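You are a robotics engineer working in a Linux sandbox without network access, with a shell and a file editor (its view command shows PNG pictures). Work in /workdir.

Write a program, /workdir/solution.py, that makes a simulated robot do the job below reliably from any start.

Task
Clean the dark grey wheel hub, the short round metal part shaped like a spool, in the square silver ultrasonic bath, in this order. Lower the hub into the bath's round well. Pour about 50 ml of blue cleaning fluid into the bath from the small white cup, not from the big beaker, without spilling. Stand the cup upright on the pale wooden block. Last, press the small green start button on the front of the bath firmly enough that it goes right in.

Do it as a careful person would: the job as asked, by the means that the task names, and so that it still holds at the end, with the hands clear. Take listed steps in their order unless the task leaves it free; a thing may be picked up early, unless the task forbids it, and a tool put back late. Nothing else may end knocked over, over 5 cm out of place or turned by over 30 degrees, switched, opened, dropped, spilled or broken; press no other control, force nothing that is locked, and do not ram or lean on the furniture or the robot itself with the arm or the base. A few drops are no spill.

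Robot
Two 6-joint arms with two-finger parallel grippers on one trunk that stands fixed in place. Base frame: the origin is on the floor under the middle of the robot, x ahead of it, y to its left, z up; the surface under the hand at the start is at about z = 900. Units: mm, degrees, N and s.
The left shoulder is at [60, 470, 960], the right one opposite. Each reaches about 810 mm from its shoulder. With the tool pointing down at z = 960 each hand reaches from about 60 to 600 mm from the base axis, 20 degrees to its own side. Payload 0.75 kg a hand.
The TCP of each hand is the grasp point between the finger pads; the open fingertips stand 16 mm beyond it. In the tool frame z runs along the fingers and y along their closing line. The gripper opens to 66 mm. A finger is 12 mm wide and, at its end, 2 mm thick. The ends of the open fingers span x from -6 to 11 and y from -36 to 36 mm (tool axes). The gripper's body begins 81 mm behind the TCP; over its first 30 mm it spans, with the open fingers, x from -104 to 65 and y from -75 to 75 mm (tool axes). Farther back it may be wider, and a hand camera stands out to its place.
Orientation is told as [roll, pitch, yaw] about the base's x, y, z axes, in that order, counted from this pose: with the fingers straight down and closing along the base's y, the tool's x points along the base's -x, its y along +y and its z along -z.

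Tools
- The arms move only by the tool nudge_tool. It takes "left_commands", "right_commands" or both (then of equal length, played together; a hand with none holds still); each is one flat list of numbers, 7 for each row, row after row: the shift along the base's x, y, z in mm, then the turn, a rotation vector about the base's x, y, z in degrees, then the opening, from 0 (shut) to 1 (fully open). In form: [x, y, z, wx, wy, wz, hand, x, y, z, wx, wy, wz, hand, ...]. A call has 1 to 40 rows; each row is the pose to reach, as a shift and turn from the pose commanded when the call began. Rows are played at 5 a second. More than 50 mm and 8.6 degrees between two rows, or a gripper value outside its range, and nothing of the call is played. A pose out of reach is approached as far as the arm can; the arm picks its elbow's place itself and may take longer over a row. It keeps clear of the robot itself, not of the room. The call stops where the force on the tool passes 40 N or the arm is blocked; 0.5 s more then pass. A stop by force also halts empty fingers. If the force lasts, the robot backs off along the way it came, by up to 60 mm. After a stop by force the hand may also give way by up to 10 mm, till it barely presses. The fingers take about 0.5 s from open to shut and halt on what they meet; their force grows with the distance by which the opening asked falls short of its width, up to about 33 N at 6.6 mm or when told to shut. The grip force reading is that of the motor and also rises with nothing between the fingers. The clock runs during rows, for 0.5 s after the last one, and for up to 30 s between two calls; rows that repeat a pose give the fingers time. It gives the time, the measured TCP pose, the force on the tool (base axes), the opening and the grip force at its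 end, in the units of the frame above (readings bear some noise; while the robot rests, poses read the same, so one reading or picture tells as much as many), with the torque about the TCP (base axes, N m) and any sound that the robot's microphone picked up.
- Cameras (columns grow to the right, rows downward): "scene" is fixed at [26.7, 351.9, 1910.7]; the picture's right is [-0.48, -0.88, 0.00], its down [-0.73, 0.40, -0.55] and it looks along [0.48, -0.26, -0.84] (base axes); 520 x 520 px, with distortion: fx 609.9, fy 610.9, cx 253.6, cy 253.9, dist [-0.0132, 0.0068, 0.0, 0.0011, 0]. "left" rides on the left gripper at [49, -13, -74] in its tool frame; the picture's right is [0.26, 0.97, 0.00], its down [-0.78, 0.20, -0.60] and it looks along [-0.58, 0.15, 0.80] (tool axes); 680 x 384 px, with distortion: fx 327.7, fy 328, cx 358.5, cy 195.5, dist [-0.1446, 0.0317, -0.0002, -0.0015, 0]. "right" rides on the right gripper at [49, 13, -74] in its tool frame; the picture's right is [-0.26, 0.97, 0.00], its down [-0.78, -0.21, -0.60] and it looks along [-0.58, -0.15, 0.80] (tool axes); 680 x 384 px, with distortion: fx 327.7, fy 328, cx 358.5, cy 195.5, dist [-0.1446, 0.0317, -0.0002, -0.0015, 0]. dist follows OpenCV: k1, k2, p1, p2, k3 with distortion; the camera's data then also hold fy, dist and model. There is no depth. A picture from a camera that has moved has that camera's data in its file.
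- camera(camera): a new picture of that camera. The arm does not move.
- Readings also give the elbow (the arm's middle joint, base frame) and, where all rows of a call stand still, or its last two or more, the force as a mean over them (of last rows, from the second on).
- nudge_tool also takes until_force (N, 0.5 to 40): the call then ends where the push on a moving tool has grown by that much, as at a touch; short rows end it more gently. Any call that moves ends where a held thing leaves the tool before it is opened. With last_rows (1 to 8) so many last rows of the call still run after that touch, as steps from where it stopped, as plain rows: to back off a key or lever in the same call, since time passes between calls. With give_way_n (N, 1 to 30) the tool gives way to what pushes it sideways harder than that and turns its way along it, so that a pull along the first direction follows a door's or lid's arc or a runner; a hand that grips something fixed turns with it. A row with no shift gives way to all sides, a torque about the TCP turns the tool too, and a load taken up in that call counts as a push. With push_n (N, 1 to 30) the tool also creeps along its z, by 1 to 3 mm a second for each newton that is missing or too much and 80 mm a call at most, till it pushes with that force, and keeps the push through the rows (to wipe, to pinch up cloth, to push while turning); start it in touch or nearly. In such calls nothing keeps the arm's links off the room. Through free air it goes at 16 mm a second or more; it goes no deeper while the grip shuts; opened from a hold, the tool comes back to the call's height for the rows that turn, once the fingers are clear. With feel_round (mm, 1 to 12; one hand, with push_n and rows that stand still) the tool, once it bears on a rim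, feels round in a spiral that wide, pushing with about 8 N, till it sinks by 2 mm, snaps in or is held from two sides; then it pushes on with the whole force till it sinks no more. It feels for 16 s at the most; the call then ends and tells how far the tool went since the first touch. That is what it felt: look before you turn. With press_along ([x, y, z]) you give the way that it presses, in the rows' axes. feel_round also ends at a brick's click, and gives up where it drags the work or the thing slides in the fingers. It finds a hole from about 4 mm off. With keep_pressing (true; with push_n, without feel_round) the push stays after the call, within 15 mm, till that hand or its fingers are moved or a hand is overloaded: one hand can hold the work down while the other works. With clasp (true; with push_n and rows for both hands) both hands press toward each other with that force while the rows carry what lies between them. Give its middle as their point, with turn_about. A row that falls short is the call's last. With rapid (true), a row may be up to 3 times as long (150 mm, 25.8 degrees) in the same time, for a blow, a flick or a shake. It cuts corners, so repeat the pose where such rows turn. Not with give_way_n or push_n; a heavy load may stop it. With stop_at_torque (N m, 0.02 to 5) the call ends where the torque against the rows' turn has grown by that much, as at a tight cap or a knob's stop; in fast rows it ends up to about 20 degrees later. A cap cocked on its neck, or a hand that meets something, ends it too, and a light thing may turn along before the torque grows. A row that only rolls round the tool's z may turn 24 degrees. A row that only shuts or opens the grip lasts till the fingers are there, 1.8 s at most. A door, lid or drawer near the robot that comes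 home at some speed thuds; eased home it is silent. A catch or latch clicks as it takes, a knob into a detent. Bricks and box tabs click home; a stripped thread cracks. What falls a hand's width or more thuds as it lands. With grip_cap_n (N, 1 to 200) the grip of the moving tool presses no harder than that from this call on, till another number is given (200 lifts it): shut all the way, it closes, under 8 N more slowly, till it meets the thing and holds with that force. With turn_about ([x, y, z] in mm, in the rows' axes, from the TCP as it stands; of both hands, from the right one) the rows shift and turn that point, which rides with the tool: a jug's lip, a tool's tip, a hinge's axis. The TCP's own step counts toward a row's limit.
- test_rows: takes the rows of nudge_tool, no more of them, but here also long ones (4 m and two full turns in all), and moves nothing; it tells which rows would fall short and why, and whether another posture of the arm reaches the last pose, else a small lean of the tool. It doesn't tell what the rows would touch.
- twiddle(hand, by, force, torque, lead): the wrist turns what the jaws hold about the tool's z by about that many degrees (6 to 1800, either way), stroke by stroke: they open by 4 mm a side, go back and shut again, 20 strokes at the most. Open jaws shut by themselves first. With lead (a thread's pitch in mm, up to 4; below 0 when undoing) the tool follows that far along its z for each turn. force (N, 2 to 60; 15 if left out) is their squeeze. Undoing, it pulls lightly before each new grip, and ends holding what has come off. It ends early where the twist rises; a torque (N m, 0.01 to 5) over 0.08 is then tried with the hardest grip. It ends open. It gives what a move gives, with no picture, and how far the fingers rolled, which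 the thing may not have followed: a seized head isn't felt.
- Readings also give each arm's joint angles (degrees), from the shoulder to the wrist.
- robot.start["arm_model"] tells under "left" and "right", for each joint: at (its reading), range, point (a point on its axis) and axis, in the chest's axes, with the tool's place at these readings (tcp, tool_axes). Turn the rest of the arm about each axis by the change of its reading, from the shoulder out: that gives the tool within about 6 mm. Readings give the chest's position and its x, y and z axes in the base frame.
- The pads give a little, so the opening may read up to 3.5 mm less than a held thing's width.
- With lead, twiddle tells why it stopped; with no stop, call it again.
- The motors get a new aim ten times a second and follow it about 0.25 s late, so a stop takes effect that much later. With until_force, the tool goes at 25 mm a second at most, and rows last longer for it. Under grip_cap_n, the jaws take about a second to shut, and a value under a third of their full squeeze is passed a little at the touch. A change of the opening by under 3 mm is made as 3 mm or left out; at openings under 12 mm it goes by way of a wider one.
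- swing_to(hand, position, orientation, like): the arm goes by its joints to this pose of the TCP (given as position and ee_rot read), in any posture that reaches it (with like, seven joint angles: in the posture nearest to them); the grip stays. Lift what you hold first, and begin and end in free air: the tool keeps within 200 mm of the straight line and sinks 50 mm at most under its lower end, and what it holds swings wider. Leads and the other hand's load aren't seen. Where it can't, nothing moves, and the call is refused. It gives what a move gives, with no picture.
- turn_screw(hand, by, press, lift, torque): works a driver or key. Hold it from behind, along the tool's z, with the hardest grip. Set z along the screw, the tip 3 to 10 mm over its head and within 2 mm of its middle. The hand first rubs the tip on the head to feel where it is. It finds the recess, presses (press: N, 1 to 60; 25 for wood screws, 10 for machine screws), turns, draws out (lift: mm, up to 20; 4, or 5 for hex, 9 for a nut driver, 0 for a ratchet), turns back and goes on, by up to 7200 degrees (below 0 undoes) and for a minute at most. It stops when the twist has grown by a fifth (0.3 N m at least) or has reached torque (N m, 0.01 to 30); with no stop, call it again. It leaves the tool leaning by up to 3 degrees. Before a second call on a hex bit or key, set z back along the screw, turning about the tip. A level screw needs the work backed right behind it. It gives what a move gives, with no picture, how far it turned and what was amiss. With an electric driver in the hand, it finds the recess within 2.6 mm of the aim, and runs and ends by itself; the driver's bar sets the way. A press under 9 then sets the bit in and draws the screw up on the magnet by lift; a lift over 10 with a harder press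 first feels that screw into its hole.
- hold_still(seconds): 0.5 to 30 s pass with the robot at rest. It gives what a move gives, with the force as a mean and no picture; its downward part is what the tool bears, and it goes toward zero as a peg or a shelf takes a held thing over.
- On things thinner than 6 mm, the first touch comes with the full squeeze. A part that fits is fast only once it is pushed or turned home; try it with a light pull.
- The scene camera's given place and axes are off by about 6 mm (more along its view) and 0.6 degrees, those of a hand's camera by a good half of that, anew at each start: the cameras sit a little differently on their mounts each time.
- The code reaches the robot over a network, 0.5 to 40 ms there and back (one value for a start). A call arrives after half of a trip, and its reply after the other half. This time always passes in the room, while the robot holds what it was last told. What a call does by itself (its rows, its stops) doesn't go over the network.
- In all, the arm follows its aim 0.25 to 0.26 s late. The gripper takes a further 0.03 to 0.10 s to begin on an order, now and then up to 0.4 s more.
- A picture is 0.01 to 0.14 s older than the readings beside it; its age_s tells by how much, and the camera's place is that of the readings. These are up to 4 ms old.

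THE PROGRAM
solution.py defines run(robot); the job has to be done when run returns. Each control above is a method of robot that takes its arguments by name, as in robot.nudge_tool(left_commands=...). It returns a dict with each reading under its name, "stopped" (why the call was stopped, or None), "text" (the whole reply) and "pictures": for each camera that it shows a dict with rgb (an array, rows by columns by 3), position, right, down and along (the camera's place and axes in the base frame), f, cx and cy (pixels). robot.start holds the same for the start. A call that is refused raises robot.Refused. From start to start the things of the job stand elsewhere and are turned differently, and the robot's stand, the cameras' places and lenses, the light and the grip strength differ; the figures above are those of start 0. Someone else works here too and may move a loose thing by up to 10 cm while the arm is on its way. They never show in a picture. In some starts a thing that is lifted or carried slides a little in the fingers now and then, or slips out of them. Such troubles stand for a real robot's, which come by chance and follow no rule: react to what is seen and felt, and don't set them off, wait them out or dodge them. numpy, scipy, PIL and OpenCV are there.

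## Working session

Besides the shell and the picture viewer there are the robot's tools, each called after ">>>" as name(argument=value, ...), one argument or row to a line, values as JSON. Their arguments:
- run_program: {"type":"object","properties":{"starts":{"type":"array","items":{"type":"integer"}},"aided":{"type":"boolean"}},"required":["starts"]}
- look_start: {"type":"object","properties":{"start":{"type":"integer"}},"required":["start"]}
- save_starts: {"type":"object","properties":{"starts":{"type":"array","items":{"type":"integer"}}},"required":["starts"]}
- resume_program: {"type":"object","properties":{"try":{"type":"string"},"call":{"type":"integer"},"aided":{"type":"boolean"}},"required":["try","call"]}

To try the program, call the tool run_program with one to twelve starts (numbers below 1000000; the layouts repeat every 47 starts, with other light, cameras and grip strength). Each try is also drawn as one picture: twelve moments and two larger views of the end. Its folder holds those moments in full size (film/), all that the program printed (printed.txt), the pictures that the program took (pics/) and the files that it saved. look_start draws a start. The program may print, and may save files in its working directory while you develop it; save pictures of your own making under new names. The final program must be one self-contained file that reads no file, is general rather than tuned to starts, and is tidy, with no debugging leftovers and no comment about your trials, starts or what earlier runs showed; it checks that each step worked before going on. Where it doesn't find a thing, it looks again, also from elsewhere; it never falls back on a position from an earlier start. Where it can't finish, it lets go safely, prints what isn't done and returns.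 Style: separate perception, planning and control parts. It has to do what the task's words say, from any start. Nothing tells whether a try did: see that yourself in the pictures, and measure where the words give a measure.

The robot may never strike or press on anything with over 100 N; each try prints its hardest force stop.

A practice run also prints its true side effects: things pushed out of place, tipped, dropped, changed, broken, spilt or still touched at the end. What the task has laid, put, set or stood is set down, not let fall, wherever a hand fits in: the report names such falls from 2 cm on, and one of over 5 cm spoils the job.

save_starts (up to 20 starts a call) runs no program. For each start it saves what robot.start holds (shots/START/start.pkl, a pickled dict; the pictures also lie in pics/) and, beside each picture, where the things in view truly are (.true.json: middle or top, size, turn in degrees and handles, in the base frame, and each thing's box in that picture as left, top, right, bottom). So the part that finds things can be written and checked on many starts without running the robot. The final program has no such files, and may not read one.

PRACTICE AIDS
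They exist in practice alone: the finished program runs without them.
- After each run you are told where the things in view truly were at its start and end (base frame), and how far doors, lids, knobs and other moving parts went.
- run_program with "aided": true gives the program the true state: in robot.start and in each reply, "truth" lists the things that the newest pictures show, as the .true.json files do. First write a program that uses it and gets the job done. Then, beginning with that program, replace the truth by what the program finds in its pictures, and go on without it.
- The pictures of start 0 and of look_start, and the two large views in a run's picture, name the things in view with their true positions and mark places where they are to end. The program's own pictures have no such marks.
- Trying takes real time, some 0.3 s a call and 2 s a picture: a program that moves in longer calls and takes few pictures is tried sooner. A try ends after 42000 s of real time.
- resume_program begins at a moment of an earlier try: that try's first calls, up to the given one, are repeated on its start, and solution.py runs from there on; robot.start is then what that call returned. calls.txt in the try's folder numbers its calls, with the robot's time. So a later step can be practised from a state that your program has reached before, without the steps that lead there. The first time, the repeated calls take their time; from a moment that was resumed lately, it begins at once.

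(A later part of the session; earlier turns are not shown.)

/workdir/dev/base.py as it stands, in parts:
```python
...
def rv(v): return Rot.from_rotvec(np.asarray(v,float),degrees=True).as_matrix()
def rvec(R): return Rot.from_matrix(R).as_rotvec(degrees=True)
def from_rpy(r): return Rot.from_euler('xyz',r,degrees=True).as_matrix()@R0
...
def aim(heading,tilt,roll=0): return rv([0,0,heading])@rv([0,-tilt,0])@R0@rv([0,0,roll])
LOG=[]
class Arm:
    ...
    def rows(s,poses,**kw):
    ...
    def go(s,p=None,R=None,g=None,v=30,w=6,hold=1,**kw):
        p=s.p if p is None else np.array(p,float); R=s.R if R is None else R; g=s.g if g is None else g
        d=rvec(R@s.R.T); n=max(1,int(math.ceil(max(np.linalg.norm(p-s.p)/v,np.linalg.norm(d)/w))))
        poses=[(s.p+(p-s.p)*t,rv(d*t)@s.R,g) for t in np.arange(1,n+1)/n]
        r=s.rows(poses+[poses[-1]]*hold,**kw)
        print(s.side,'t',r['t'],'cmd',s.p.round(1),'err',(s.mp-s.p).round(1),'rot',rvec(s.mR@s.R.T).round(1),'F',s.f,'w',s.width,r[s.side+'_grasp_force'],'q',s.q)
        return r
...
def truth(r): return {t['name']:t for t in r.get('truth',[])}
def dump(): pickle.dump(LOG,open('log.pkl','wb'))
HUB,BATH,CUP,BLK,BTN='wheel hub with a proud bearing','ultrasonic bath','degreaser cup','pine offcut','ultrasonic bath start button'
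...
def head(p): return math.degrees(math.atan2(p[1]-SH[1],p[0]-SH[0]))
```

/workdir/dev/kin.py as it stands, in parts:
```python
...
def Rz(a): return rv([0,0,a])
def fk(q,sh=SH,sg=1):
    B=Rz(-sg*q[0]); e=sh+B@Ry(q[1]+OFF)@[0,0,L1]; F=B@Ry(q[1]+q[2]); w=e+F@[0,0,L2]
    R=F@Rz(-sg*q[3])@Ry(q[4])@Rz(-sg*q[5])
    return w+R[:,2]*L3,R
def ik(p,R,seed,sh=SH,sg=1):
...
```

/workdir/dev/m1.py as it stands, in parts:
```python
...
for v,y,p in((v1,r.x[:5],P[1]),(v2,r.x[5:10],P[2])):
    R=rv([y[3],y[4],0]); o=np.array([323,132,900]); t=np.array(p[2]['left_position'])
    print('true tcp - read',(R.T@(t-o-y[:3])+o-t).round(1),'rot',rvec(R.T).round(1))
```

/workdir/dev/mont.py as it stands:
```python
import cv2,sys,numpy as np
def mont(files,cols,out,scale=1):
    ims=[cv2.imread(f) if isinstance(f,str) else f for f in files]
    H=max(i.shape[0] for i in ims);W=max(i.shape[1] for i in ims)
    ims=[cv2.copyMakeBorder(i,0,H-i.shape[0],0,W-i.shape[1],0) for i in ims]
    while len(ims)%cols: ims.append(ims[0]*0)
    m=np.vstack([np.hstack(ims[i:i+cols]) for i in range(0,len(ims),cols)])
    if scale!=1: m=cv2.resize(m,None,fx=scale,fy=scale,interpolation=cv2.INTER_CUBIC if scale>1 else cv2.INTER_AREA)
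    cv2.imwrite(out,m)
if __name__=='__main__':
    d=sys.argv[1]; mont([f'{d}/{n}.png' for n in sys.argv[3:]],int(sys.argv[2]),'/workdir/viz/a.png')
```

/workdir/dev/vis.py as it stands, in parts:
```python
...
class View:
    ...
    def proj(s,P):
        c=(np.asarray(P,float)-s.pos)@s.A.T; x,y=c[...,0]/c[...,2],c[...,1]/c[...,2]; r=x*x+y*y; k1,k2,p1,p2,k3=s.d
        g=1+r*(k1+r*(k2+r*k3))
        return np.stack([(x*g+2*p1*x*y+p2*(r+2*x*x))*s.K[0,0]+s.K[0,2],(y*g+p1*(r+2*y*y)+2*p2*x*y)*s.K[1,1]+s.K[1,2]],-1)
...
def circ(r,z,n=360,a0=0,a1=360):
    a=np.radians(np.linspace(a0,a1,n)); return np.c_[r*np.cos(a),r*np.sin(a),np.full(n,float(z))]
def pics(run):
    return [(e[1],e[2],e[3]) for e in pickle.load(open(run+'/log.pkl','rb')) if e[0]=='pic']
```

```bash
cd /workdir; cat > dev/mv.py <<'E'
def jq(A): return ik(A.p,A.R,np.delete(A.q,2),np.array([60,470*(1 if A.side=='left' else -1),959.6]),1 if A.side=='left' else -1)
def jgo(A,p,R,seed=None,g=None,v=35,w=7,hold=1,**kw):
    sg=1 if A.side=='left' else -1; sh=np.array([60,470*sg,959.6]); q0=jq(A); p=np.array(p,float)
    q1=ik(p,R,q0 if seed is None else np.array(seed,float),sh,sg); assert q1 is not None,'reach'
    g=A.g if g is None else g
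    for n in range(2,200):
        t=np.arange(1,n+1)/n; t=t-np.sin(2*np.pi*t)/(2*np.pi)*0.6
        ps=[(A.p,A.R)]+[fk(q0+(q1-q0)*u,sh,sg) for u in t]
        if all(np.linalg.norm(a[0]-b[0])<v and np.linalg.norm(rvec(a[1]@b[1].T))<w for a,b in zip(ps,ps[1:])): break
    ps=[(a,b,g) for a,b in ps[1:]]
    r=A.rows(ps+[ps[-1]]*hold,**kw); show(A,r); return r
def show(s,r): print(s.side,'t',r['t'],'cmd',s.p.round(1),'err',(s.mp-s.p).round(1),'rot',rvec(s.mR@s.R.T).round(1),'F',s.f,'w',s.width,r[s.side+'_grasp_force'],'q',s.q,[v for k,v in r.items() if 'reach' in k or 'sound' in k])
def settle(A,p,R,n=2):
    for i in range(n):
        A.go(A.p+(p-A.mp),(R@A.mR.T)@A.R)
def snap(robot,A,cam,tag):
    r=robot.camera(camera=cam); r=dict(r); r['reading']={k:v for k,v in A.r.items() if k not in('pictures','truth','text')}; r['cmd']=(A.p,A.R); LOG.append(('pic',cam,tag,r)); return r
E
cat > dev/e2.py <<'E'
def run(robot):
  try:
    T=truth(robot.start)
    L=Arm(robot,'left')
    cup=np.array(T[CUP]['centre']); bath=np.array(T[BATH]['centre']); blk=np.array(T[BLK]['centre'])
    th=52
    h=head(cup)+20; Rc=Rz(h); R=Rc@rv([-4,0,0])@aim(0,th,180)
    pinch=np.array([cup[0],cup[1],970])+Rc@[0,-33,0]
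    tcp=pinch+Rc@[-4,0,-8]
    seed=[0,0,90,-40,40,-130]
    jgo(L,[330,300,1170],aim(-10,45,180),seed)
    jgo(L,tcp+[0,0,150]+Rc@[-20,33,0],R,seed); snap(robot,L,'left','cup high')
    L.go(tcp+[0,0,60],R,g=0.5); snap(robot,L,'left','cup mid')
    settle(L,tcp+[0,0,35],R); snap(robot,L,'left','cup low')
    L.go(L.p-[0,0,35],v=10); snap(robot,L,'left','cup in')
    L.go(g=0,hold=6); r=snap(robot,L,'left','shut'); print(truth(r).get(CUP))
    L.go(L.p+[0,0,60],v=10); r=snap(robot,L,'left','lift'); print(truth(r).get(CUP)); snap(robot,L,'scene','lift')
    L.go([L.p[0]-20,L.p[1],1130],v=15); r=snap(robot,L,'left','lift'); print(truth(r).get(CUP))
    hb=head(bath); u=np.array([math.cos(math.radians(hb)),math.sin(math.radians(hb)),0])
    Rt=rv([-4,0,0])@aim(0,th,180); lip=np.array([4,66,8.])
    def pose(a):
        M=rv([-a,0,0]); t=(M@Rt)[:,2]; M=Rz(hb+15-math.degrees(math.atan2(t[1],t[0])))@M
        l=bath-20*u; l[2]=1040+70*math.cos(math.radians(a))+20
        return l-M@lip,M@Rt
    p,R=pose(20); jgo(L,p,R,v=20,w=4); r=snap(robot,L,'left','over'); print(truth(r).get(CUP))
    for a in (35,42,46,50,54,58):
        L.go(*pose(a),w=2,hold=8); r=snap(robot,L,'left',f'a{a}'); print(a,truth(r).get(CUP))
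        if a in(46,54): snap(robot,L,'scene',f'a{a}')
    L.go(*pose(40),w=3);L.go(*pose(20),w=3); snap(robot,L,'left','back')
    h=head(blk)+20; Rc=Rz(h); R=Rc@Rt; tcp=np.array([blk[0],blk[1],934+70])+Rc@[-4,-33,-8]
    jgo(L,tcp+[0,0,130],R,v=20,w=4); r=snap(robot,L,'left','blk high'); print(truth(r).get(CUP))
    settle(L,tcp+[0,0,25],R); r=snap(robot,L,'left','blk low'); print(truth(r).get(CUP))
    for i in range(8):
        L.go(L.p-[0,0,5],hold=2)
    r=snap(robot,L,'left','down'); print(truth(r).get(CUP))
    L.go(g=0.4,hold=4); L.go(L.p+[0,0,80],v=10);  r=snap(robot,L,'left','up'); print(truth(r).get(CUP))
    L.go(L.p+Rc@[0,33,0],g=1); snap(robot,L,'left','up');snap(robot,L,'scene','up')
  finally: dump()
E
cat > dev/mk.sh <<'E'
cd /workdir/dev; (cat base.py; sed -n '2,/^if __name__/p' kin.py | head -n -1; cat mv.py $@) > ../solution.py
E
sh dev/mk.sh e2.py
```

```text
(no output)
```

>>> run_program(
  starts=[0],
  aided=true,
)

```text
start 0: the program crashed; ended at 25 s after 18 calls; force stops 0; side effects: none; picture: runs/004_start0/film.png
truly, at the start (base frame, mm): wheel hub with a proud bearing middle [323.0, 132.0, 922.0], turned -153.0 degrees; ultrasonic bath middle [727.0, 265.0, 970.0], turned -111.0 degrees; degreaser cup middle [503.0, 85.0, 935.0], turned 18.0 degrees; pine offcut middle [335.0, -29.0, 917.0], turned 12.0 degrees; ultrasonic bath start button middle [605.0, 242.0, 935.0], slid to -0.0 (shut 0.0, open 4.0); tarnished brass strip middle [329.0, -415.0, 906.0], turned 90.0 degrees; beaker of cleaning fluid middle [468.0, 430.0, 965.0], turned 90.0 degrees; oily rag middle [370.0, 344.0, 902.0], its own corners [[425.0, 317.0, 901.0], [423.0, 317.0, 903.0], [315.0, 319.0, 903.0], [316.0, 319.0, 901.0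]], 72% lying open; greasy sprocket middle [360.0, -650.0, 901.0], turned 90.0 degrees; red charger lead middle [451.0, 615.0, 908.0]; red charger clip middle [488.0, 660.0, 946.0], turned 90.0 degrees; rusty steel bar middle [388.0, -200.0, 906.0], turned -90.0 degrees; black charger clip middle [488.0, 740.0, 946.0], turned 90.0 degrees; hub bearing middle [323.0, 132.0, 950.0], slid to 0.0 (shut 0.0, open 9.0); black charger lead middle [451.0, 785.0, 908.0]; car charger dial middle [647.0, 658.0, 975.0], turned to 0.0 degrees (shut 0.0, open 140.0)
truly, at the end (base frame, mm): wheel hub with a proud bearing middle [320.0, 135.0, 922.0], turned -153.0 degrees; ultrasonic bath middle [727.0, 265.0, 970.0], turned -111.0 degrees; degreaser cup middle [515.0, 100.0, 935.0], turned -3.0 degrees; pine offcut middle [335.0, -29.0, 917.0], turned 12.0 degrees; ultrasonic bath start button middle [605.0, 242.0, 935.0], slid to -0.0 (shut 0.0, open 4.0); hub bearing middle [320.0, 135.0, 950.0], slid to 0.0 (shut 0.0, open 9.0); tarnished brass strip middle [329.0, -415.0, 906.0], turned 90.0 degrees; greasy sprocket middle [360.0, -650.0, 901.0], turned 90.0 degrees; rusty steel bar middle [388.0, -200.0, 906.0], turned -90.0 degrees; bench polisher switch middle [615.0, -200.0, 934.0], turned to -14.0 degrees (shut -14.0, open 14.0); wire wheel and mop middle [688.0, -200.0, 1030.0], turned to 0.0 degrees (shut 0.0, open 360.0); oily rag middle [370.0, 344.0, 902.0], its own corners [[425.0, 317.0, 901.0], [423.0, 317.0, 903.0], [315.0, 319.0, 903.0], [316.0, 319.0, 901.0]], 72% lying open; beaker of cleaning fluid middle [468.0, 430.0, 965.0], turned 90.0 degrees; speaker strip middle [813.0, 159.0, 1315.0], turned -97.0 degrees; speaker strips drawer middle [817.0,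 148.0, 1323.0], slid to 0.0 (shut 0.0, open 115.0); 3 mm drills box middle [775.0, -19.0, 1398.0], turned -90.0 degrees
truly, parts that move: ultrasonic bath start button slides from 0 (shut) to 4 (open) mm: -0 at the start, -0 to -0 on the way, -0 at the end; hub bearing slides from 0 (shut) to 9 (open) mm: 0 at the start, 0 to 0 on the way, 0 at the end; car charger dial turns from 0 (shut) to 140 (open) degrees: 0 at the start, 0 to 0 on the way, 0 at the end; bench polisher switch turns from -14 (shut) to 14 (open) degrees: -14 at the start, -14 to -14 on the way, -14 at the end; wire wheel and mop turns from 0 (shut) to 360 (open) degrees: 0 at the start, 0 to 0 on the way, 0 at the end; speaker strips drawer slides from 0 (shut) to 115 (open) mm: 0 at the start, 0 to 0 on the way, 0 at the end
.6 -4. ] rot [0.7 1.7 0.4] F [ 8.4 -7.3  9.6] w 66.0 0.1 q [  48.   -28.5    0.   107.1  -27.7   67.8 -139. ] []
left t 13.7 cmd [ 480.6   93.6 1112. ] err [-3.   1.5 -6.7] rot [1.3 1.6 0.2] F [-10.9  11.1  -4.5] w 66.0 0.0 q [  48.5   11.6    0.    80.   -27.6   44.5 -138.5] []
left t 15.3 cmd [ 487.4   55.6 1022. ] err [-0.   1.8 -1.5] rot [0.3 1.  0.1] F [1.9 0.2 4.4] w 32.8 0.0 q [  50.7   20.4    0.    84.   -38.7   33.9 -123.7]
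left t 16.3 cmd [487.5  53.8 998.5] err [ 0.6  0.8 -0.2] rot [0.9 1.  0.3] F [ 1.9 -2.3  6.5] w 32.8 0.1 q [  51.1   22.1    0.    86.2  -44.6   31.1 -117.5]
left t 17.2 cmd [486.8  54.9 997.2] err [-0.3 -0.3 -3.9] rot [1.1 1.1 0. ] F [ 4.  -5.3  5.4] w 32.8 0.1 q [  51.1   22.1    0.    87.3  -45.8   29.9 -116.1]
left t 18.8 cmd [486.8  54.9 962.2] err [ 0.1 -2.3 15.8] rot [ 0.1 -0.8 -0.7] F [ 3.2 -4.7 14. ] w 32.8 0.1 q [  51.2   22.9    0.    90.2  -54.8   26.  -107.1]
left t 20.9 cmd [486.8  54.9 962.2] err [-1.2 -1.7  6.6] rot [ 0.3  0.4 -0.3] F [ 3.4 -5.8  8.9] w 0.0 26.2 q [  51.2   23.6    0.    90.5  -53.9   25.9 -107.1]
{'name': 'degreaser cup', 'centre': [500.0, 79.0, 943.0], 'size': [68.0, 66.0, 70.0], 'yaw': 14.0, 'tilt': 24, 'foot_top_z': [892.0, 995.0]}
left t 22.9 cmd [ 486.8   54.9 1022.2] err [ -2.4  -0.3 -28.5] rot [ 2.7  2.9 -0.2] F [-1.5  1.4 -9. ] w 0.0 25.5 q [  51.2   22.3    0.    85.6  -40.8   32.5 -121.7]
{'name': 'degreaser cup', 'centre': [515.0, 100.0, 935.0], 'size': [68.0, 66.0, 70.0], 'yaw': -3.0, 'tilt': 0, 'foot_top_z': [900.0, 970.0]}
left t 25.3 cmd [ 466.8   54.9 1130. ] err [  3.7  -3.5 -27.4] rot [2.8 2.8 0.1] F [-0.2  1.  -9.9] w 0.0 26.0 q [  52.9   17.9    0.    71.3  -29.8   49.  -135.7]
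{'name': 'degreaser cup', 'centre': [515.0, 100.0, 935.0], 'size': [68.0, 66.0, 70.0], 'yaw': -3.0, 'tilt': 0, 'foot_top_z': [900.0, 970.0]}
Traceback (most recent call last):
  File "solution.py", line 100, in run
    p,R=pose(20); jgo(L,p,R,v=20,w=4); r=snap(robot,L,'left','over'); print(truth(r).get(CUP))
                  ~~~^^^^^^^^^^^^^^^^
  File "solution.py", line 62, in jgo
    q1=ik(p,R,q0 if seed is None else np.array(seed,float),sh,sg); assert q1 is not None,'reach'
                                                                          ^^^^^^^^^^^^^^
AssertionError: reach
```

```bash
cd /workdir; ls runs/004_start0/pics/*.png | xargs -n1 basename | tr '\n' ' '; cd runs/004_start0/pics; python3 /workdir/dev/mont.py . 2 $(ls *_left.png | sed 's/.png//' | sed -n 2,7p)
```

```text
000_left.png 000_right.png 000_scene.png 006_left.png 008_left.png 011_left.png 014_left.png 016_left.png 018_left.png 019_scene.png 021_left.png 
```

View /workdir/viz/a.png

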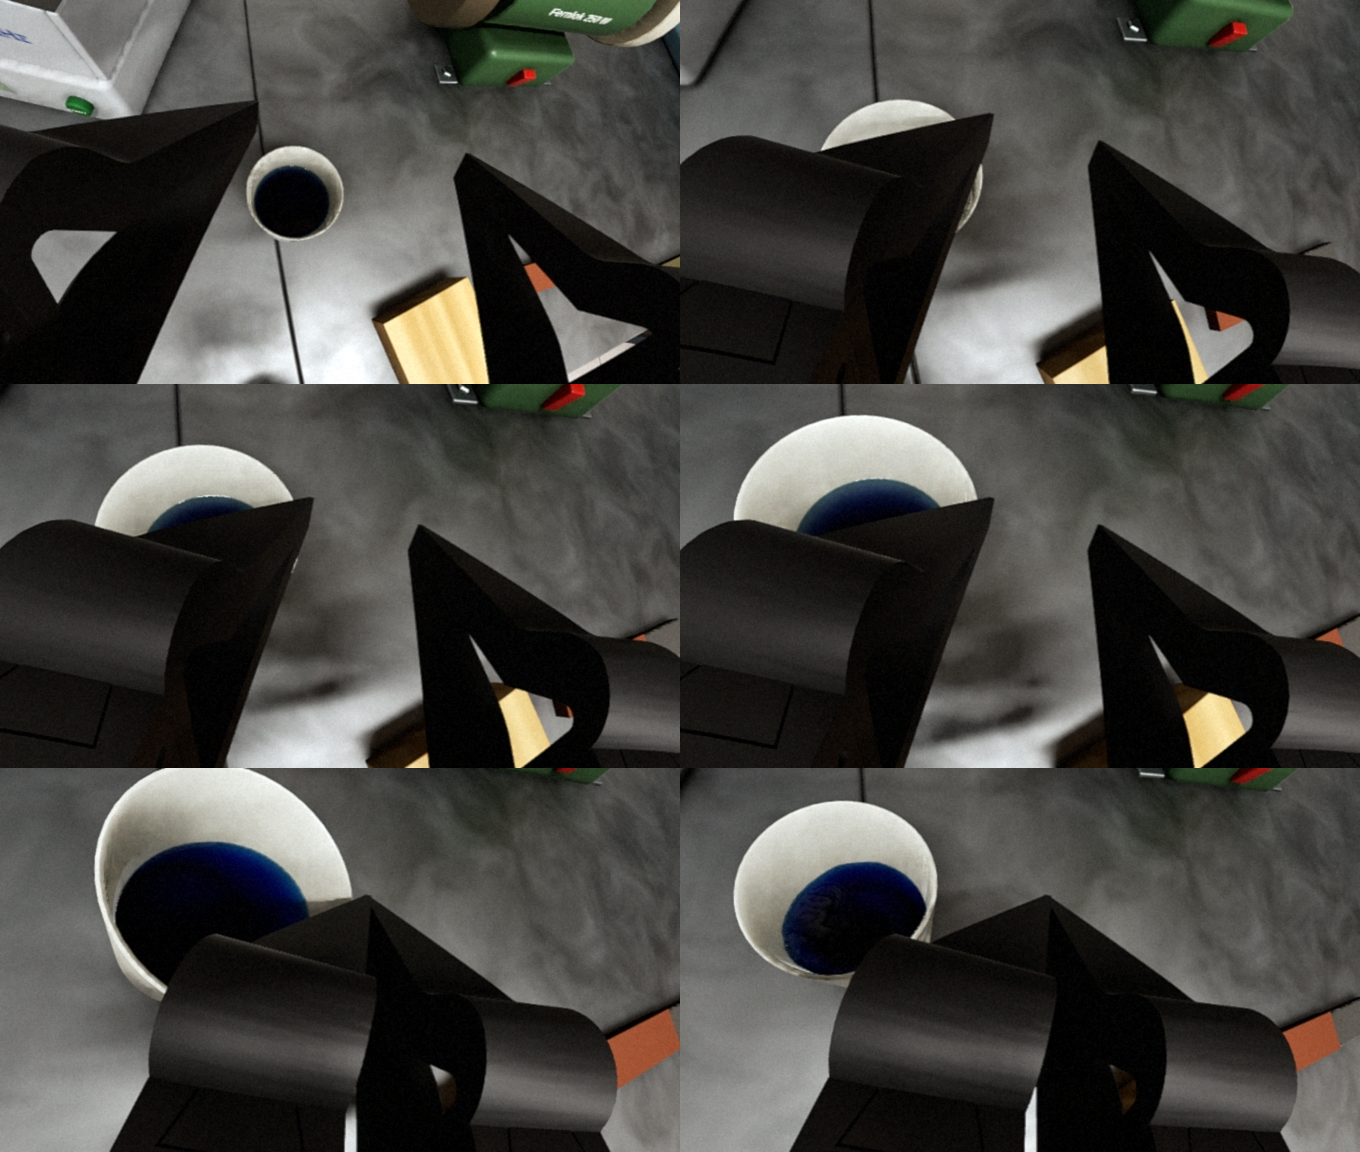

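```bash
cd /workdir; cat > dev/e3.py <<'E'
def run(robot):
  try:
    T=truth(robot.start)
    L=Arm(robot,'left'); Rr=Arm(robot,'right')
    cup=np.array(T[CUP]['centre'])
    h=head(cup)
    for th,d,up in ((20,110,0),(45,120,0),(60,110,25)):
        R=aim(h,th); jgo(L,cup-R[:,2]*d+[0,0,up],R); snap(robot,L,'left',f'cup{th}')
    L.go(L.p+[0,0,100])
    Rl=aim(-60,80)
    jgo(L,[400,-100,1200],aim(-60,80))
    # right camera looks along +x at the left hand from the side
    jgo(Rr,[230,-170,1150],aim(50,55)); snap(robot,Rr,'right','side'); snap(robot,L,'scene','side')
    for ro in (90,-90,):
        jgo(L,[400,-100,1200],aim(-60,80,ro),[0,0,0,0,20,ro]); snap(robot,Rr,'right','side');
    jgo(L,[400,-100,1200],aim(-60,80,0),[0,0,0,0,20,0])
    jgo(Rr,[330,-280,1150],aim(80,55)); snap(robot,Rr,'right','front')
  finally: dump()
E
sh dev/mk.sh e3.py
```

```text
(no output)
```

>>> run_program(
  starts=[0],
  aided=true,
)

```text
start 0: the program ran to its end; ended at 45 s after 20 calls; force stops 0; side effects: none; picture: runs/005_start0/film.png
truly, at the start (base frame, mm): wheel hub with a proud bearing middle [323.0, 132.0, 922.0], turned -153.0 degrees; ultrasonic bath middle [727.0, 265.0, 970.0], turned -111.0 degrees; degreaser cup middle [503.0, 85.0, 935.0], turned 18.0 degrees; pine offcut middle [335.0, -29.0, 917.0], turned 12.0 degrees; ultrasonic bath start button middle [605.0, 242.0, 935.0], slid to -0.0 (shut 0.0, open 4.0); tarnished brass strip middle [329.0, -415.0, 906.0], turned 90.0 degrees; beaker of cleaning fluid middle [468.0, 430.0, 965.0], turned 90.0 degrees; oily rag middle [370.0, 344.0, 902.0], its own corners [[425.0, 317.0, 901.0], [423.0, 317.0, 903.0], [315.0, 319.0, 903.0], [316.0, 319.0, 901.0]], 72% lying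 open; greasy sprocket middle [360.0, -650.0, 901.0], turned 90.0 degrees; red charger lead middle [451.0, 615.0, 908.0]; red charger clip middle [488.0, 660.0, 946.0], turned 90.0 degrees; rusty steel bar middle [388.0, -200.0, 906.0], turned -90.0 degrees; black charger clip middle [488.0, 740.0, 946.0], turned 90.0 degrees; hub bearing middle [323.0, 132.0, 950.0], slid to 0.0 (shut 0.0, open 9.0); black charger lead middle [451.0, 785.0, 908.0]; car charger dial middle [647.0, 658.0, 975.0], turned to 0.0 degrees (shut 0.0, open 140.0)
truly, at the end (base frame, mm): wheel hub with a proud bearing middle [323.0, 132.0, 922.0], turned -153.0 degrees; ultrasonic bath middle [727.0, 265.0, 970.0], turned -111.0 degrees; degreaser cup middle [503.0, 85.0, 935.0], turned 18.0 degrees; pine offcut middle [335.0, -29.0, 917.0], turned 12.0 degrees; ultrasonic bath start button middle [605.0, 242.0, 935.0], slid to -0.0 (shut 0.0, open 4.0); rusty steel bar middle [388.0, -200.0, 906.0], turned -90.0 degrees; tarnished brass strip middle [329.0, -415.0, 906.0], turned 90.0 degrees; hub bearing middle [323.0, 132.0, 950.0], slid to 0.0 (shut 0.0, open 9.0); wire wheel and mop middle [688.0, -200.0, 1030.0], turned to 0.0 degrees (shut 0.0, open 360.0); bench polisher switch middle [615.0, -200.0, 934.0], turned to -14.0 degrees (shut -14.0, open 14.0); 4 mm drills box middle [779.0, -111.0, 1398.0], turned -84.0 degrees; greasy sprocket middle [360.0, -650.0, 901.0], turned 90.0 degrees; 3 mm drills box middle [775.0, -19.0, 1398.0], turned -90.0 degrees
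truly, parts that move: ultrasonic bath start button slides from 0 (shut) to 4 (open) mm: -0 at the start, -0 to -0 on the way, -0 at the end; hub bearing slides from 0 (shut) to 9 (open) mm: 0 at the start, 0 to 0 on the way, 0 at the end; car charger dial turns from 0 (shut) to 140 (open) degrees: 0 at the start, 0 to 0 on the way, 0 at the end; bench polisher switch turns from -14 (shut) to 14 (open) degrees: -14 at the start, -14 to -14 on the way, -14 at the end; wire wheel and mop turns from 0 (shut) to 360 (open) degrees: 0 at the start, 0 to 0 on the way, 0 at the end; drill chuck turns from 0 (shut) to 360 (open) degrees: 0 at the start, 0 to 0 on the way, 0 at the end; speaker strips drawer slides from 0 (shut) to 115 (open) mm: 0 at the start, 0 to 0 on the way, 0 at the end
left t 5.0 cmd [ 474.6  109.7 1038.4] err [-2.1  3.6 -6. ] rot [0.6 0.8 0.2] F [-16.4  14.6  -7. ] w 66.0 0.2 q [40.8 25.   0.  62.3  0.1 73.8  0. ] []
left t 6.9 cmd [ 439.   140.7 1019.9] err [  0.5  -1.2 -15.7] rot [1.2 1.6 0.3] F [ 13.4 -11.6   1.2] w 66.0 0.0 q [ 41.1   5.    0.  105.2  -0.3  26.8   0.6] []
left t 8.5 cmd [ 431.1  147.5 1015. ] err [ -0.7  -2.4 -14.6] rot [ 1.2  1.3 -0.3] F [ 11.2 -10.1  -0.5] w 66.0 0.0 q [ 41.3   1.1   0.  119.6  -1.2   1.2   1.1] []
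left t 10.1 cmd [ 431.1  147.5 1115. ] err [  2.   -0.1 -19.9] rot [1.2 1.5 0. ] F [ -1.    0.6 -10.1] w 66.0 0.1 q [ 40.8  -5.5   0.  107.7   0.5  19.8  -0.6]
left t 13.4 cmd [ 400. -100. 1200.] err [  1.3   0.5 -11.9] rot [ 1.   0.6 -0.1] F [-11.2  18.5  -6.3] w 66.0 0.0 q [58.7 22.2  0.  65.6  5.6 13.5 -5.7] []
right t 17.7 cmd [ 230. -170. 1150.] err [ 1.3  2.5 -5.1] rot [-0.8  0.2 -0.1] F [ 5.3 11.5  7.5] w 66.0 0.0 q [ 69.6 -32.1   0.  119.  -23.9  43.1  29.4] []
left t 27.2 cmd [ 400. -100. 1200.] err [ 1.4 -1.2 -9.5] rot [ 40.  -69.9 -16.6] F [4.3 0.3 2.5] w 66.0 0.1 q [ 58.   22.6   0.   64.5  15.5  14.6 172.3] ['row 2 (row 2: joint 6 at its end (1 is at the shoulder); short by 2.0 mm and 6.0 degrees)']
left t 37.0 cmd [ 400. -100. 1200.] err [  4.2   0.4 -10.6] rot [ 40.8 -66.1 -13.1] F [ 0.8 -2.2  4.1] w 66.0 0.0 q [59.1 22.6  0.  64.7 -3.7 14.2 14.6] []
left t 42.0 cmd [ 400. -100. 1200.] err [  2.3  -2.3 -13.6] rot [ 38.3 -67.6 -13.9] F [ 3.4 -6.4  4.1] w 66.0 0.0 q [ 58.5  22.6   0.   66.2   9.9  11.1 -88.9] []
right t 44.9 cmd [ 330. -280. 1150.] err [-2.3 -1.4 -2.9] rot [ 0.2  0.6 -0.2] F [-10.5   0.8  -8.7] w 66.0 0.0 q [  6.5 -22.2   0.  112.   53.9  77.  -79.6] []
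```

```bash
cd /workdir; cd runs/005_start0/pics; python3 /workdir/dev/mont.py . 2 $(ls *.png | grep -v 000 | grep -v scene| sed 's/.png//' ); ls *.png | tr '\n' ' '
```

```text
000_left.png 000_right.png 000_scene.png 002_left.png 005_left.png 007_left.png 012_right.png 013_scene.png 017_right.png 021_right.png 025_right.png 
```

View /workdir/viz/a.png

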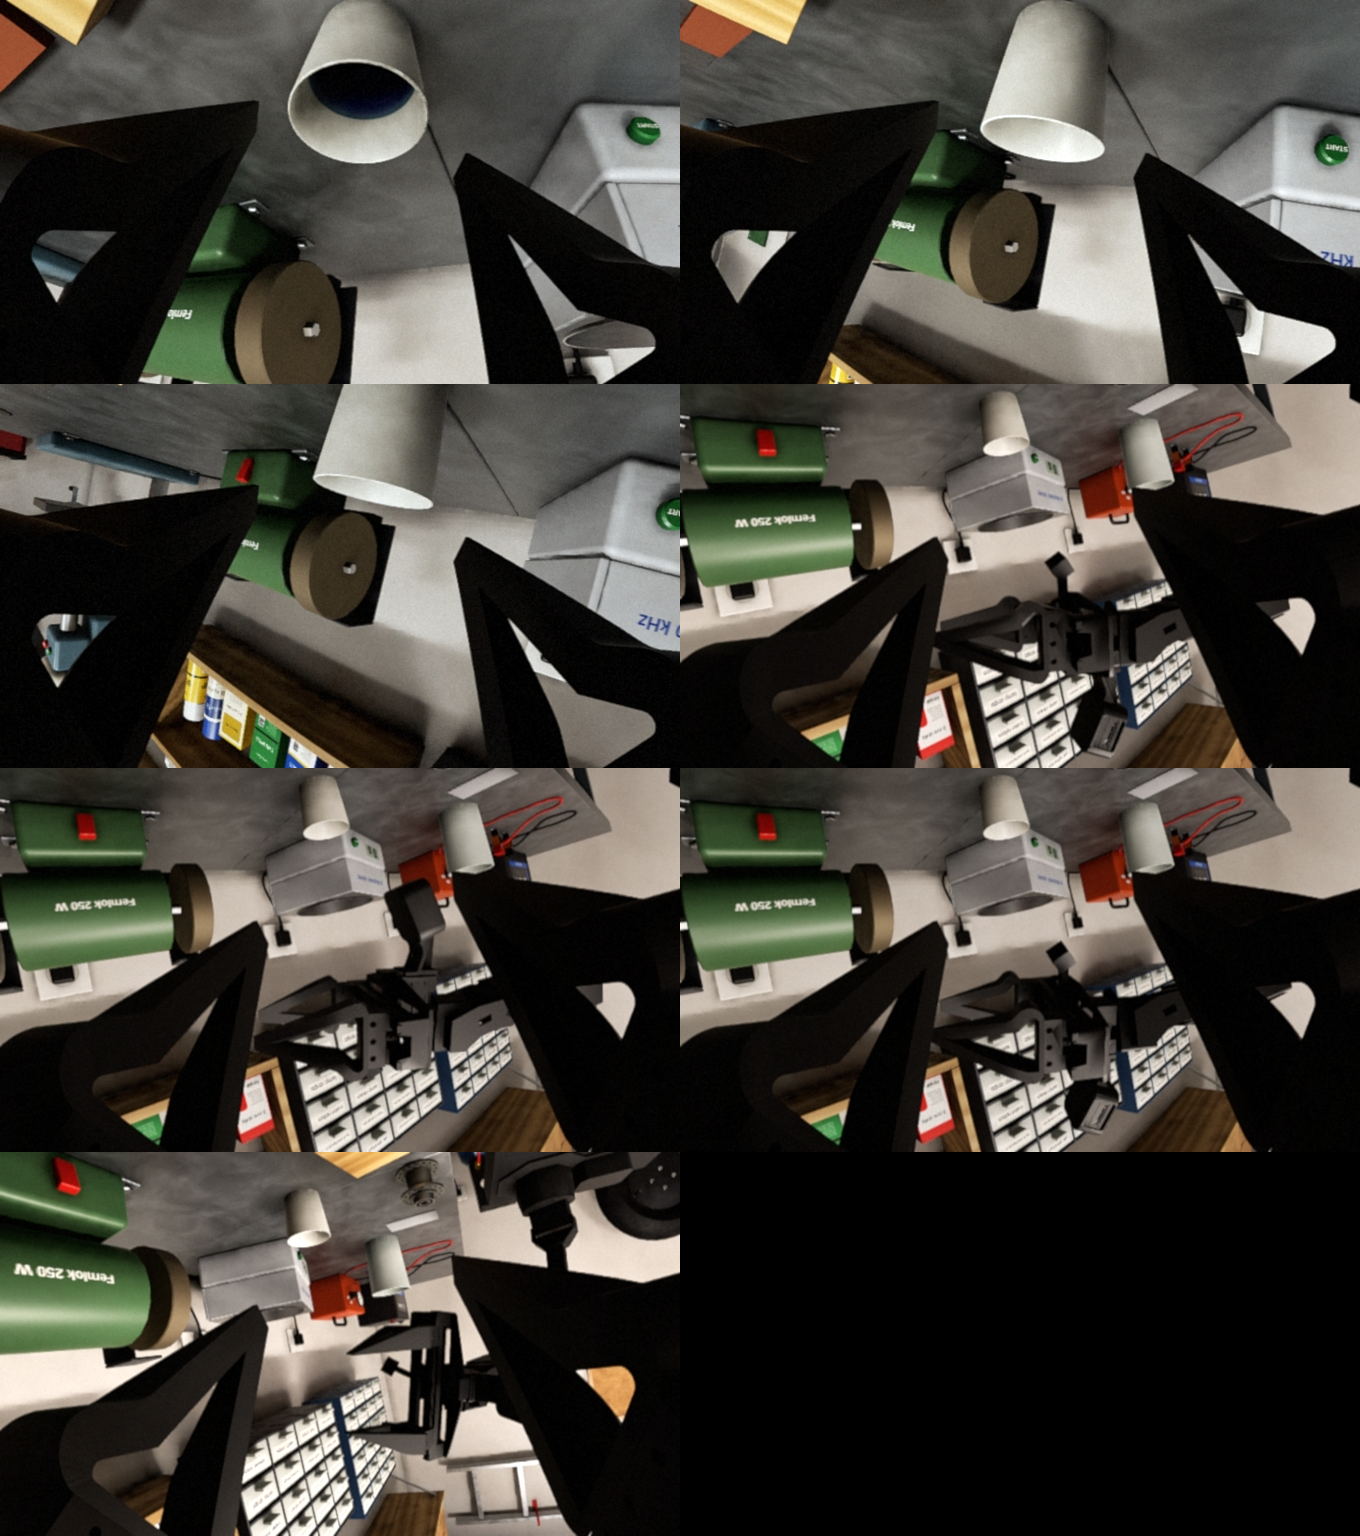

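```bash
cd /workdir/dev; cat > m2.py <<'E'
from vis import *
from mont import mont
P=pics('/workdir/runs/005_start0'); out=[]
for k,yy in ((3,0),(5,0)):
    c,tag,r=P[k]; v=View(r['pictures'][c])
    L=[e for e in pickle.load(open('/workdir/runs/005_start0/log.pkl','rb'))]
    rd=r['reading']; p=np.array(rd['left_position']); R=from_rpy(rd['left_ee_rot'])
    s=3; Z,X=np.meshgrid(np.arange(-230,50,1/s),np.arange(-140,110,1/s))
    px=v.proj(p+X[...,None]*R[:,0]+Z[...,None]*R[:,2]+yy*R[:,1]).astype('float32')
    im=cv2.remap(v.rgb[...,::-1].copy(),px[...,0],px[...,1],cv2.INTER_CUBIC); im=(255*(im/255.)**0.55).astype('uint8')
    for z in range(-220,50,20): cv2.line(im,((z+230)*s,0),((z+230)*s,1000),(0,255,0) if z==0 else (0,160,160),1); cv2.putText(im,str(z),((z+230)*s,12),0,.4,(0,0,255))
    for x in range(-140,110,20): cv2.line(im,(0,(x+140)*s),(1000,(x+140)*s),(0,255,0) if x==0 else (0,160,160),1); cv2.putText(im,str(x),(0,(x+140)*s),0,.4,(0,0,255))
    out.append(im)
mont(out,2,'/workdir/viz/a.png')
# cup outline from thresholded silhouettes
obs=[]
for k in (0,1):
    v=View(P[k][2]['pictures']['left']); g=cv2.GaussianBlur(v.rgb.astype('float32').mean(2),(0,0),.7); obs.append((v,g))
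def contour(x,y,cam):
    R=rv([y[3],y[4],0]); o=np.array([503,85,900])+y[:3]; c=R.T@(cam-o); rb,H=x[0],x[1]; rt=34
    a0=math.degrees(math.atan2(c[1],c[0])); sl=(rt-rb)/H; da=math.degrees(math.acos((rb+sl*c[2])/np.hypot(c[0],c[1])))
    parts=[circ(rt,H,40,a0+da,a0+360-da),circ(rb,0,30,a0-da,a0+da)]
    for s in (1,-1):
        z=np.linspace(3,H-3,20); a=math.radians(a0+s*da); parts.append(np.c_[(rb+sl*z)*math.cos(a),(rb+sl*z)*math.sin(a),z])
    parts.append(circ(rt-x[2],H,30,a0-60,a0+60))
    return [p@R.T+o for p in parts]
x=np.array([28,70,1.5]+[0]*10,float)
for it,rg in enumerate((14,10,6,4,3,2,2)):
    T=[]
    for i,(v,g) in enumerate(obs):
        q=[v.proj(p) for p in contour(x,x[3+5*i:8+5*i],v.pos)]; t=np.vstack([np.gradient(a,axis=0) for a in q]); q=np.vstack(q); n=np.c_[t[:,1],-t[:,0]]; n/=np.linalg.norm(n,axis=1)[:,None]
        s=np.arange(-rg,rg+.1,.25); S=q[:,None]+s[None,:,None]*n[:,None]; I=map_coordinates(g,[S[...,1],S[...,0]],order=3,mode='nearest'); D=np.abs(np.gradient(I,axis=1))
        w=(D.max(1)>1.5)&(q[:,1]>2); w[-30:]&=(i==0)&(it>2)
        T.append((q+s[D.argmax(1)][:,None]*n,n,w))
    def res(x): return np.concatenate([((v.proj(np.vstack(contour(x,x[3+5*i:8+5*i],v.pos)))-T[i][0])*T[i][1]).sum(1)*T[i][2] for i,(v,g) in enumerate(obs)]+[[(x[1]-70)*(3 if it<5 else .01),(x[2]-1.5)*.1]])
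    r=least_squares(res,x,loss='cauchy',f_scale=max(.5,rg/4)); x=r.x; print(x.round(1),np.median(np.abs(r.fun)).round(2))
E
python3 m2.py
```

```text
[ 27.9  70.    1.5  -1.3   5.4  -4.6   0.4   1.7  14.8  -3.5 -11.5   4.
   3.3] 0.45
[ 29.   70.    1.5  -1.3   5.4  -3.8  -0.1   1.4  11.5   2.4 -10.5   1.9
   1.2] 0.11
[28.7 70.   1.5 -2.1  6.  -3.3  0.3  1.7  4.9  8.2 -7.8  1.3  1.2] 0.05
[28.2 70.4  1.3 -2.9  6.5 -3.3  0.5  2.3  2.9  9.6 -7.4  1.1  1.5] 0.09
[28.2 70.1  1.3 -3.   6.6 -2.9  0.6  2.3  2.4 10.  -7.   1.1  1.6] 0.03
[28.2 70.3  1.3 -3.1  6.6 -3.1  0.6  2.4  2.5  9.8 -7.2  1.   1.6] 0.03
[28.2 70.4  1.3 -3.1  6.6 -3.1  0.6  2.4  2.5  9.8 -7.3  0.9  1.5] 0.01
```

View /workdir/viz/a.png

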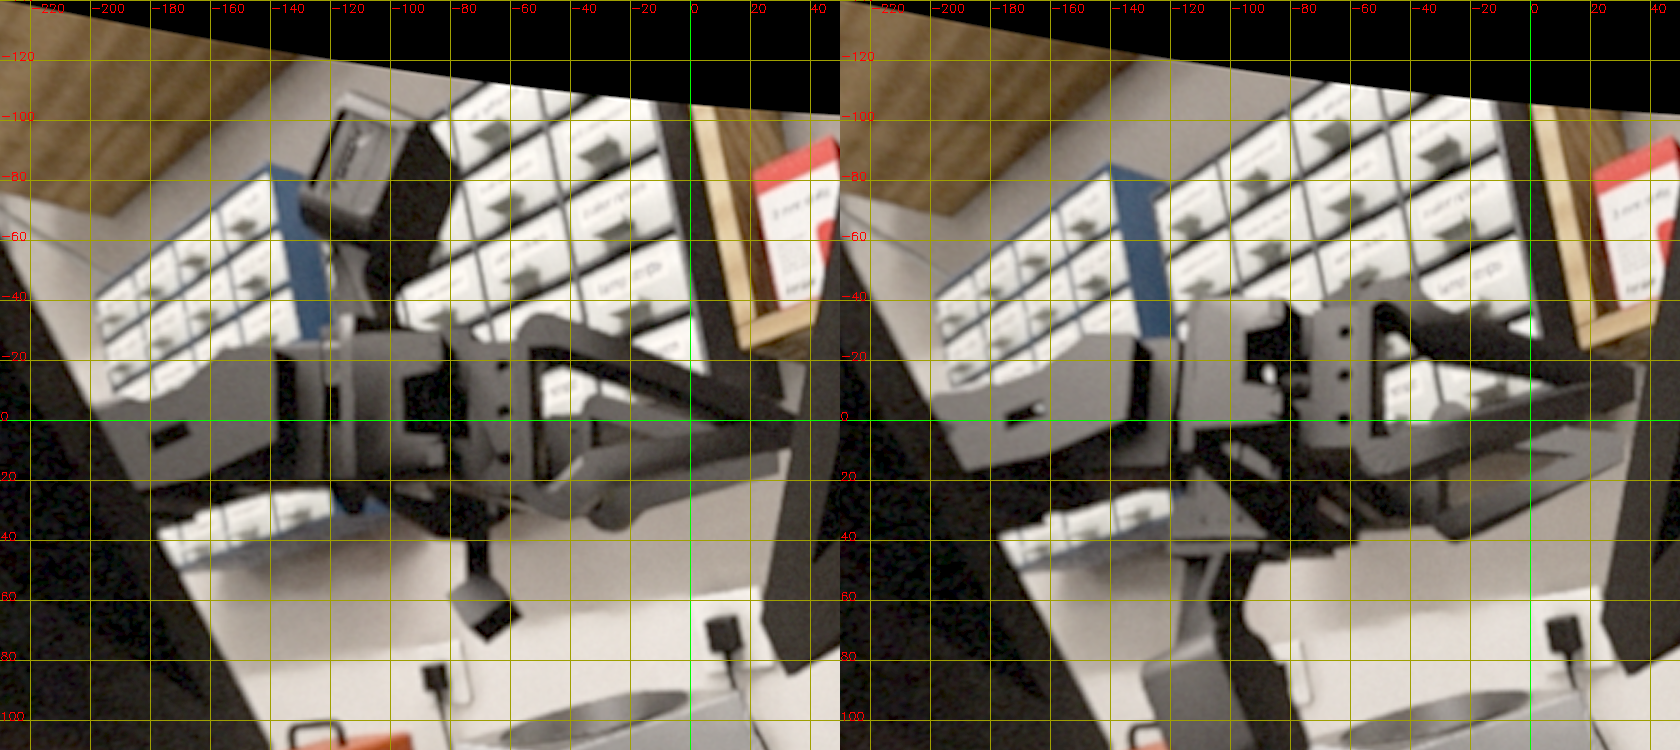

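```bash
cd /workdir/dev; cat > m3.py <<'E'
from vis import *
from mont import mont
acc={}
for i in range(40):
    s0=pickle.load(open(f'/workdir/shots/{i}/start.pkl','rb'))
    for side in ('left',):
        v=View(s0['pictures'][side]); p=np.array(s0[side+'_position']); R=from_rpy(s0[side+'_ee_rot'])
        if i<12: print(i,((v.pos-p)@R).round(1),(v.A@R)[2].round(3),v.K[0,0],v.K[:2,2],v.d[:2],v.rgb.shape)
        if i in (0,5):
          for yy in (33,-33):
            s=7; Z,X=np.meshgrid(np.arange(-70,30,1/s),np.arange(-40,45,1/s))
            px=v.proj(p+X[...,None]*R[:,0]+Z[...,None]*R[:,2]+yy*R[:,1]).astype('float32')
            im=cv2.remap(v.rgb[...,::-1].copy(),px[...,0],px[...,1],cv2.INTER_CUBIC); im=(255*(cv2.GaussianBlur(im,(0,0),2)/255.)**0.35).astype('uint8')
            for z in range(-70,30,10): cv2.line(im,((z+70)*s,0),((z+70)*s,1000),(0,255,0) if z==0 else (0,160,160),1); cv2.putText(im,str(z),((z+70)*s,12),0,.4,(0,0,255))
            for x in range(-40,45,10): cv2.line(im,(0,(x+40)*s),(1000,(x+40)*s),(0,255,0) if x==0 else (0,160,160),1); cv2.putText(im,str(x),(0,(x+40)*s),0,.4,(0,0,255))
            acc[i,yy]=im
mont(list(acc.values()),2,'/workdir/viz/a.png')
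E
python3 m3.py
```

```text
0 [ 48.4 -13.  -75.1] [-0.577  0.153  0.803] 327.7 [358.5 195.5] [-0.1446  0.0317] (384, 680, 3)
1 [ 48.5 -12.8 -75.4] [-0.578  0.152  0.802] 327.7 [358.5 195.5] [-0.1446  0.0317] (384, 680, 3)
2 [ 48.6 -12.9 -75.1] [-0.577  0.152  0.803] 327.7 [358.5 195.5] [-0.1446  0.0317] (384, 680, 3)
3 [ 48.6 -12.8 -75. ] [-0.577  0.154  0.802] 327.7 [358.5 195.5] [-0.1446  0.0317] (384, 680, 3)
4 [ 48.6 -12.9 -75.1] [-0.577  0.152  0.803] 327.7 [358.5 195.5] [-0.1446  0.0317] (384, 680, 3)
5 [ 48.8 -12.9 -75.3] [-0.577  0.153  0.803] 327.7 [358.5 195.5] [-0.1446  0.0317] (384, 680, 3)
6 [ 48.7 -13.  -75.2] [-0.576  0.154  0.803] 327.7 [358.5 195.5] [-0.1446  0.0317] (384, 680, 3)
7 [ 48.5 -12.8 -75.1] [-0.577  0.154  0.802] 327.7 [358.5 195.5] [-0.1446  0.0317] (384, 680, 3)
8 [ 48.6 -12.8 -74.9] [-0.577  0.15   0.803] 327.7 [358.5 195.5] [-0.1446  0.0317] (384, 680, 3)
9 [ 48.5 -12.8 -75.2] [-0.577  0.154  0.802] 327.7 [358.5 195.5] [-0.1446  0.0317] (384, 680, 3)
10 [ 48.6 -13.2 -74.8] [-0.576  0.153  0.803] 327.7 [358.5 195.5] [-0.1446  0.0317] (384, 680, 3)
11 [ 48.4 -12.9 -74.9] [-0.576  0.153  0.803] 327.7 [358.5 195.5] [-0.1446  0.0317] (384, 680, 3)
```

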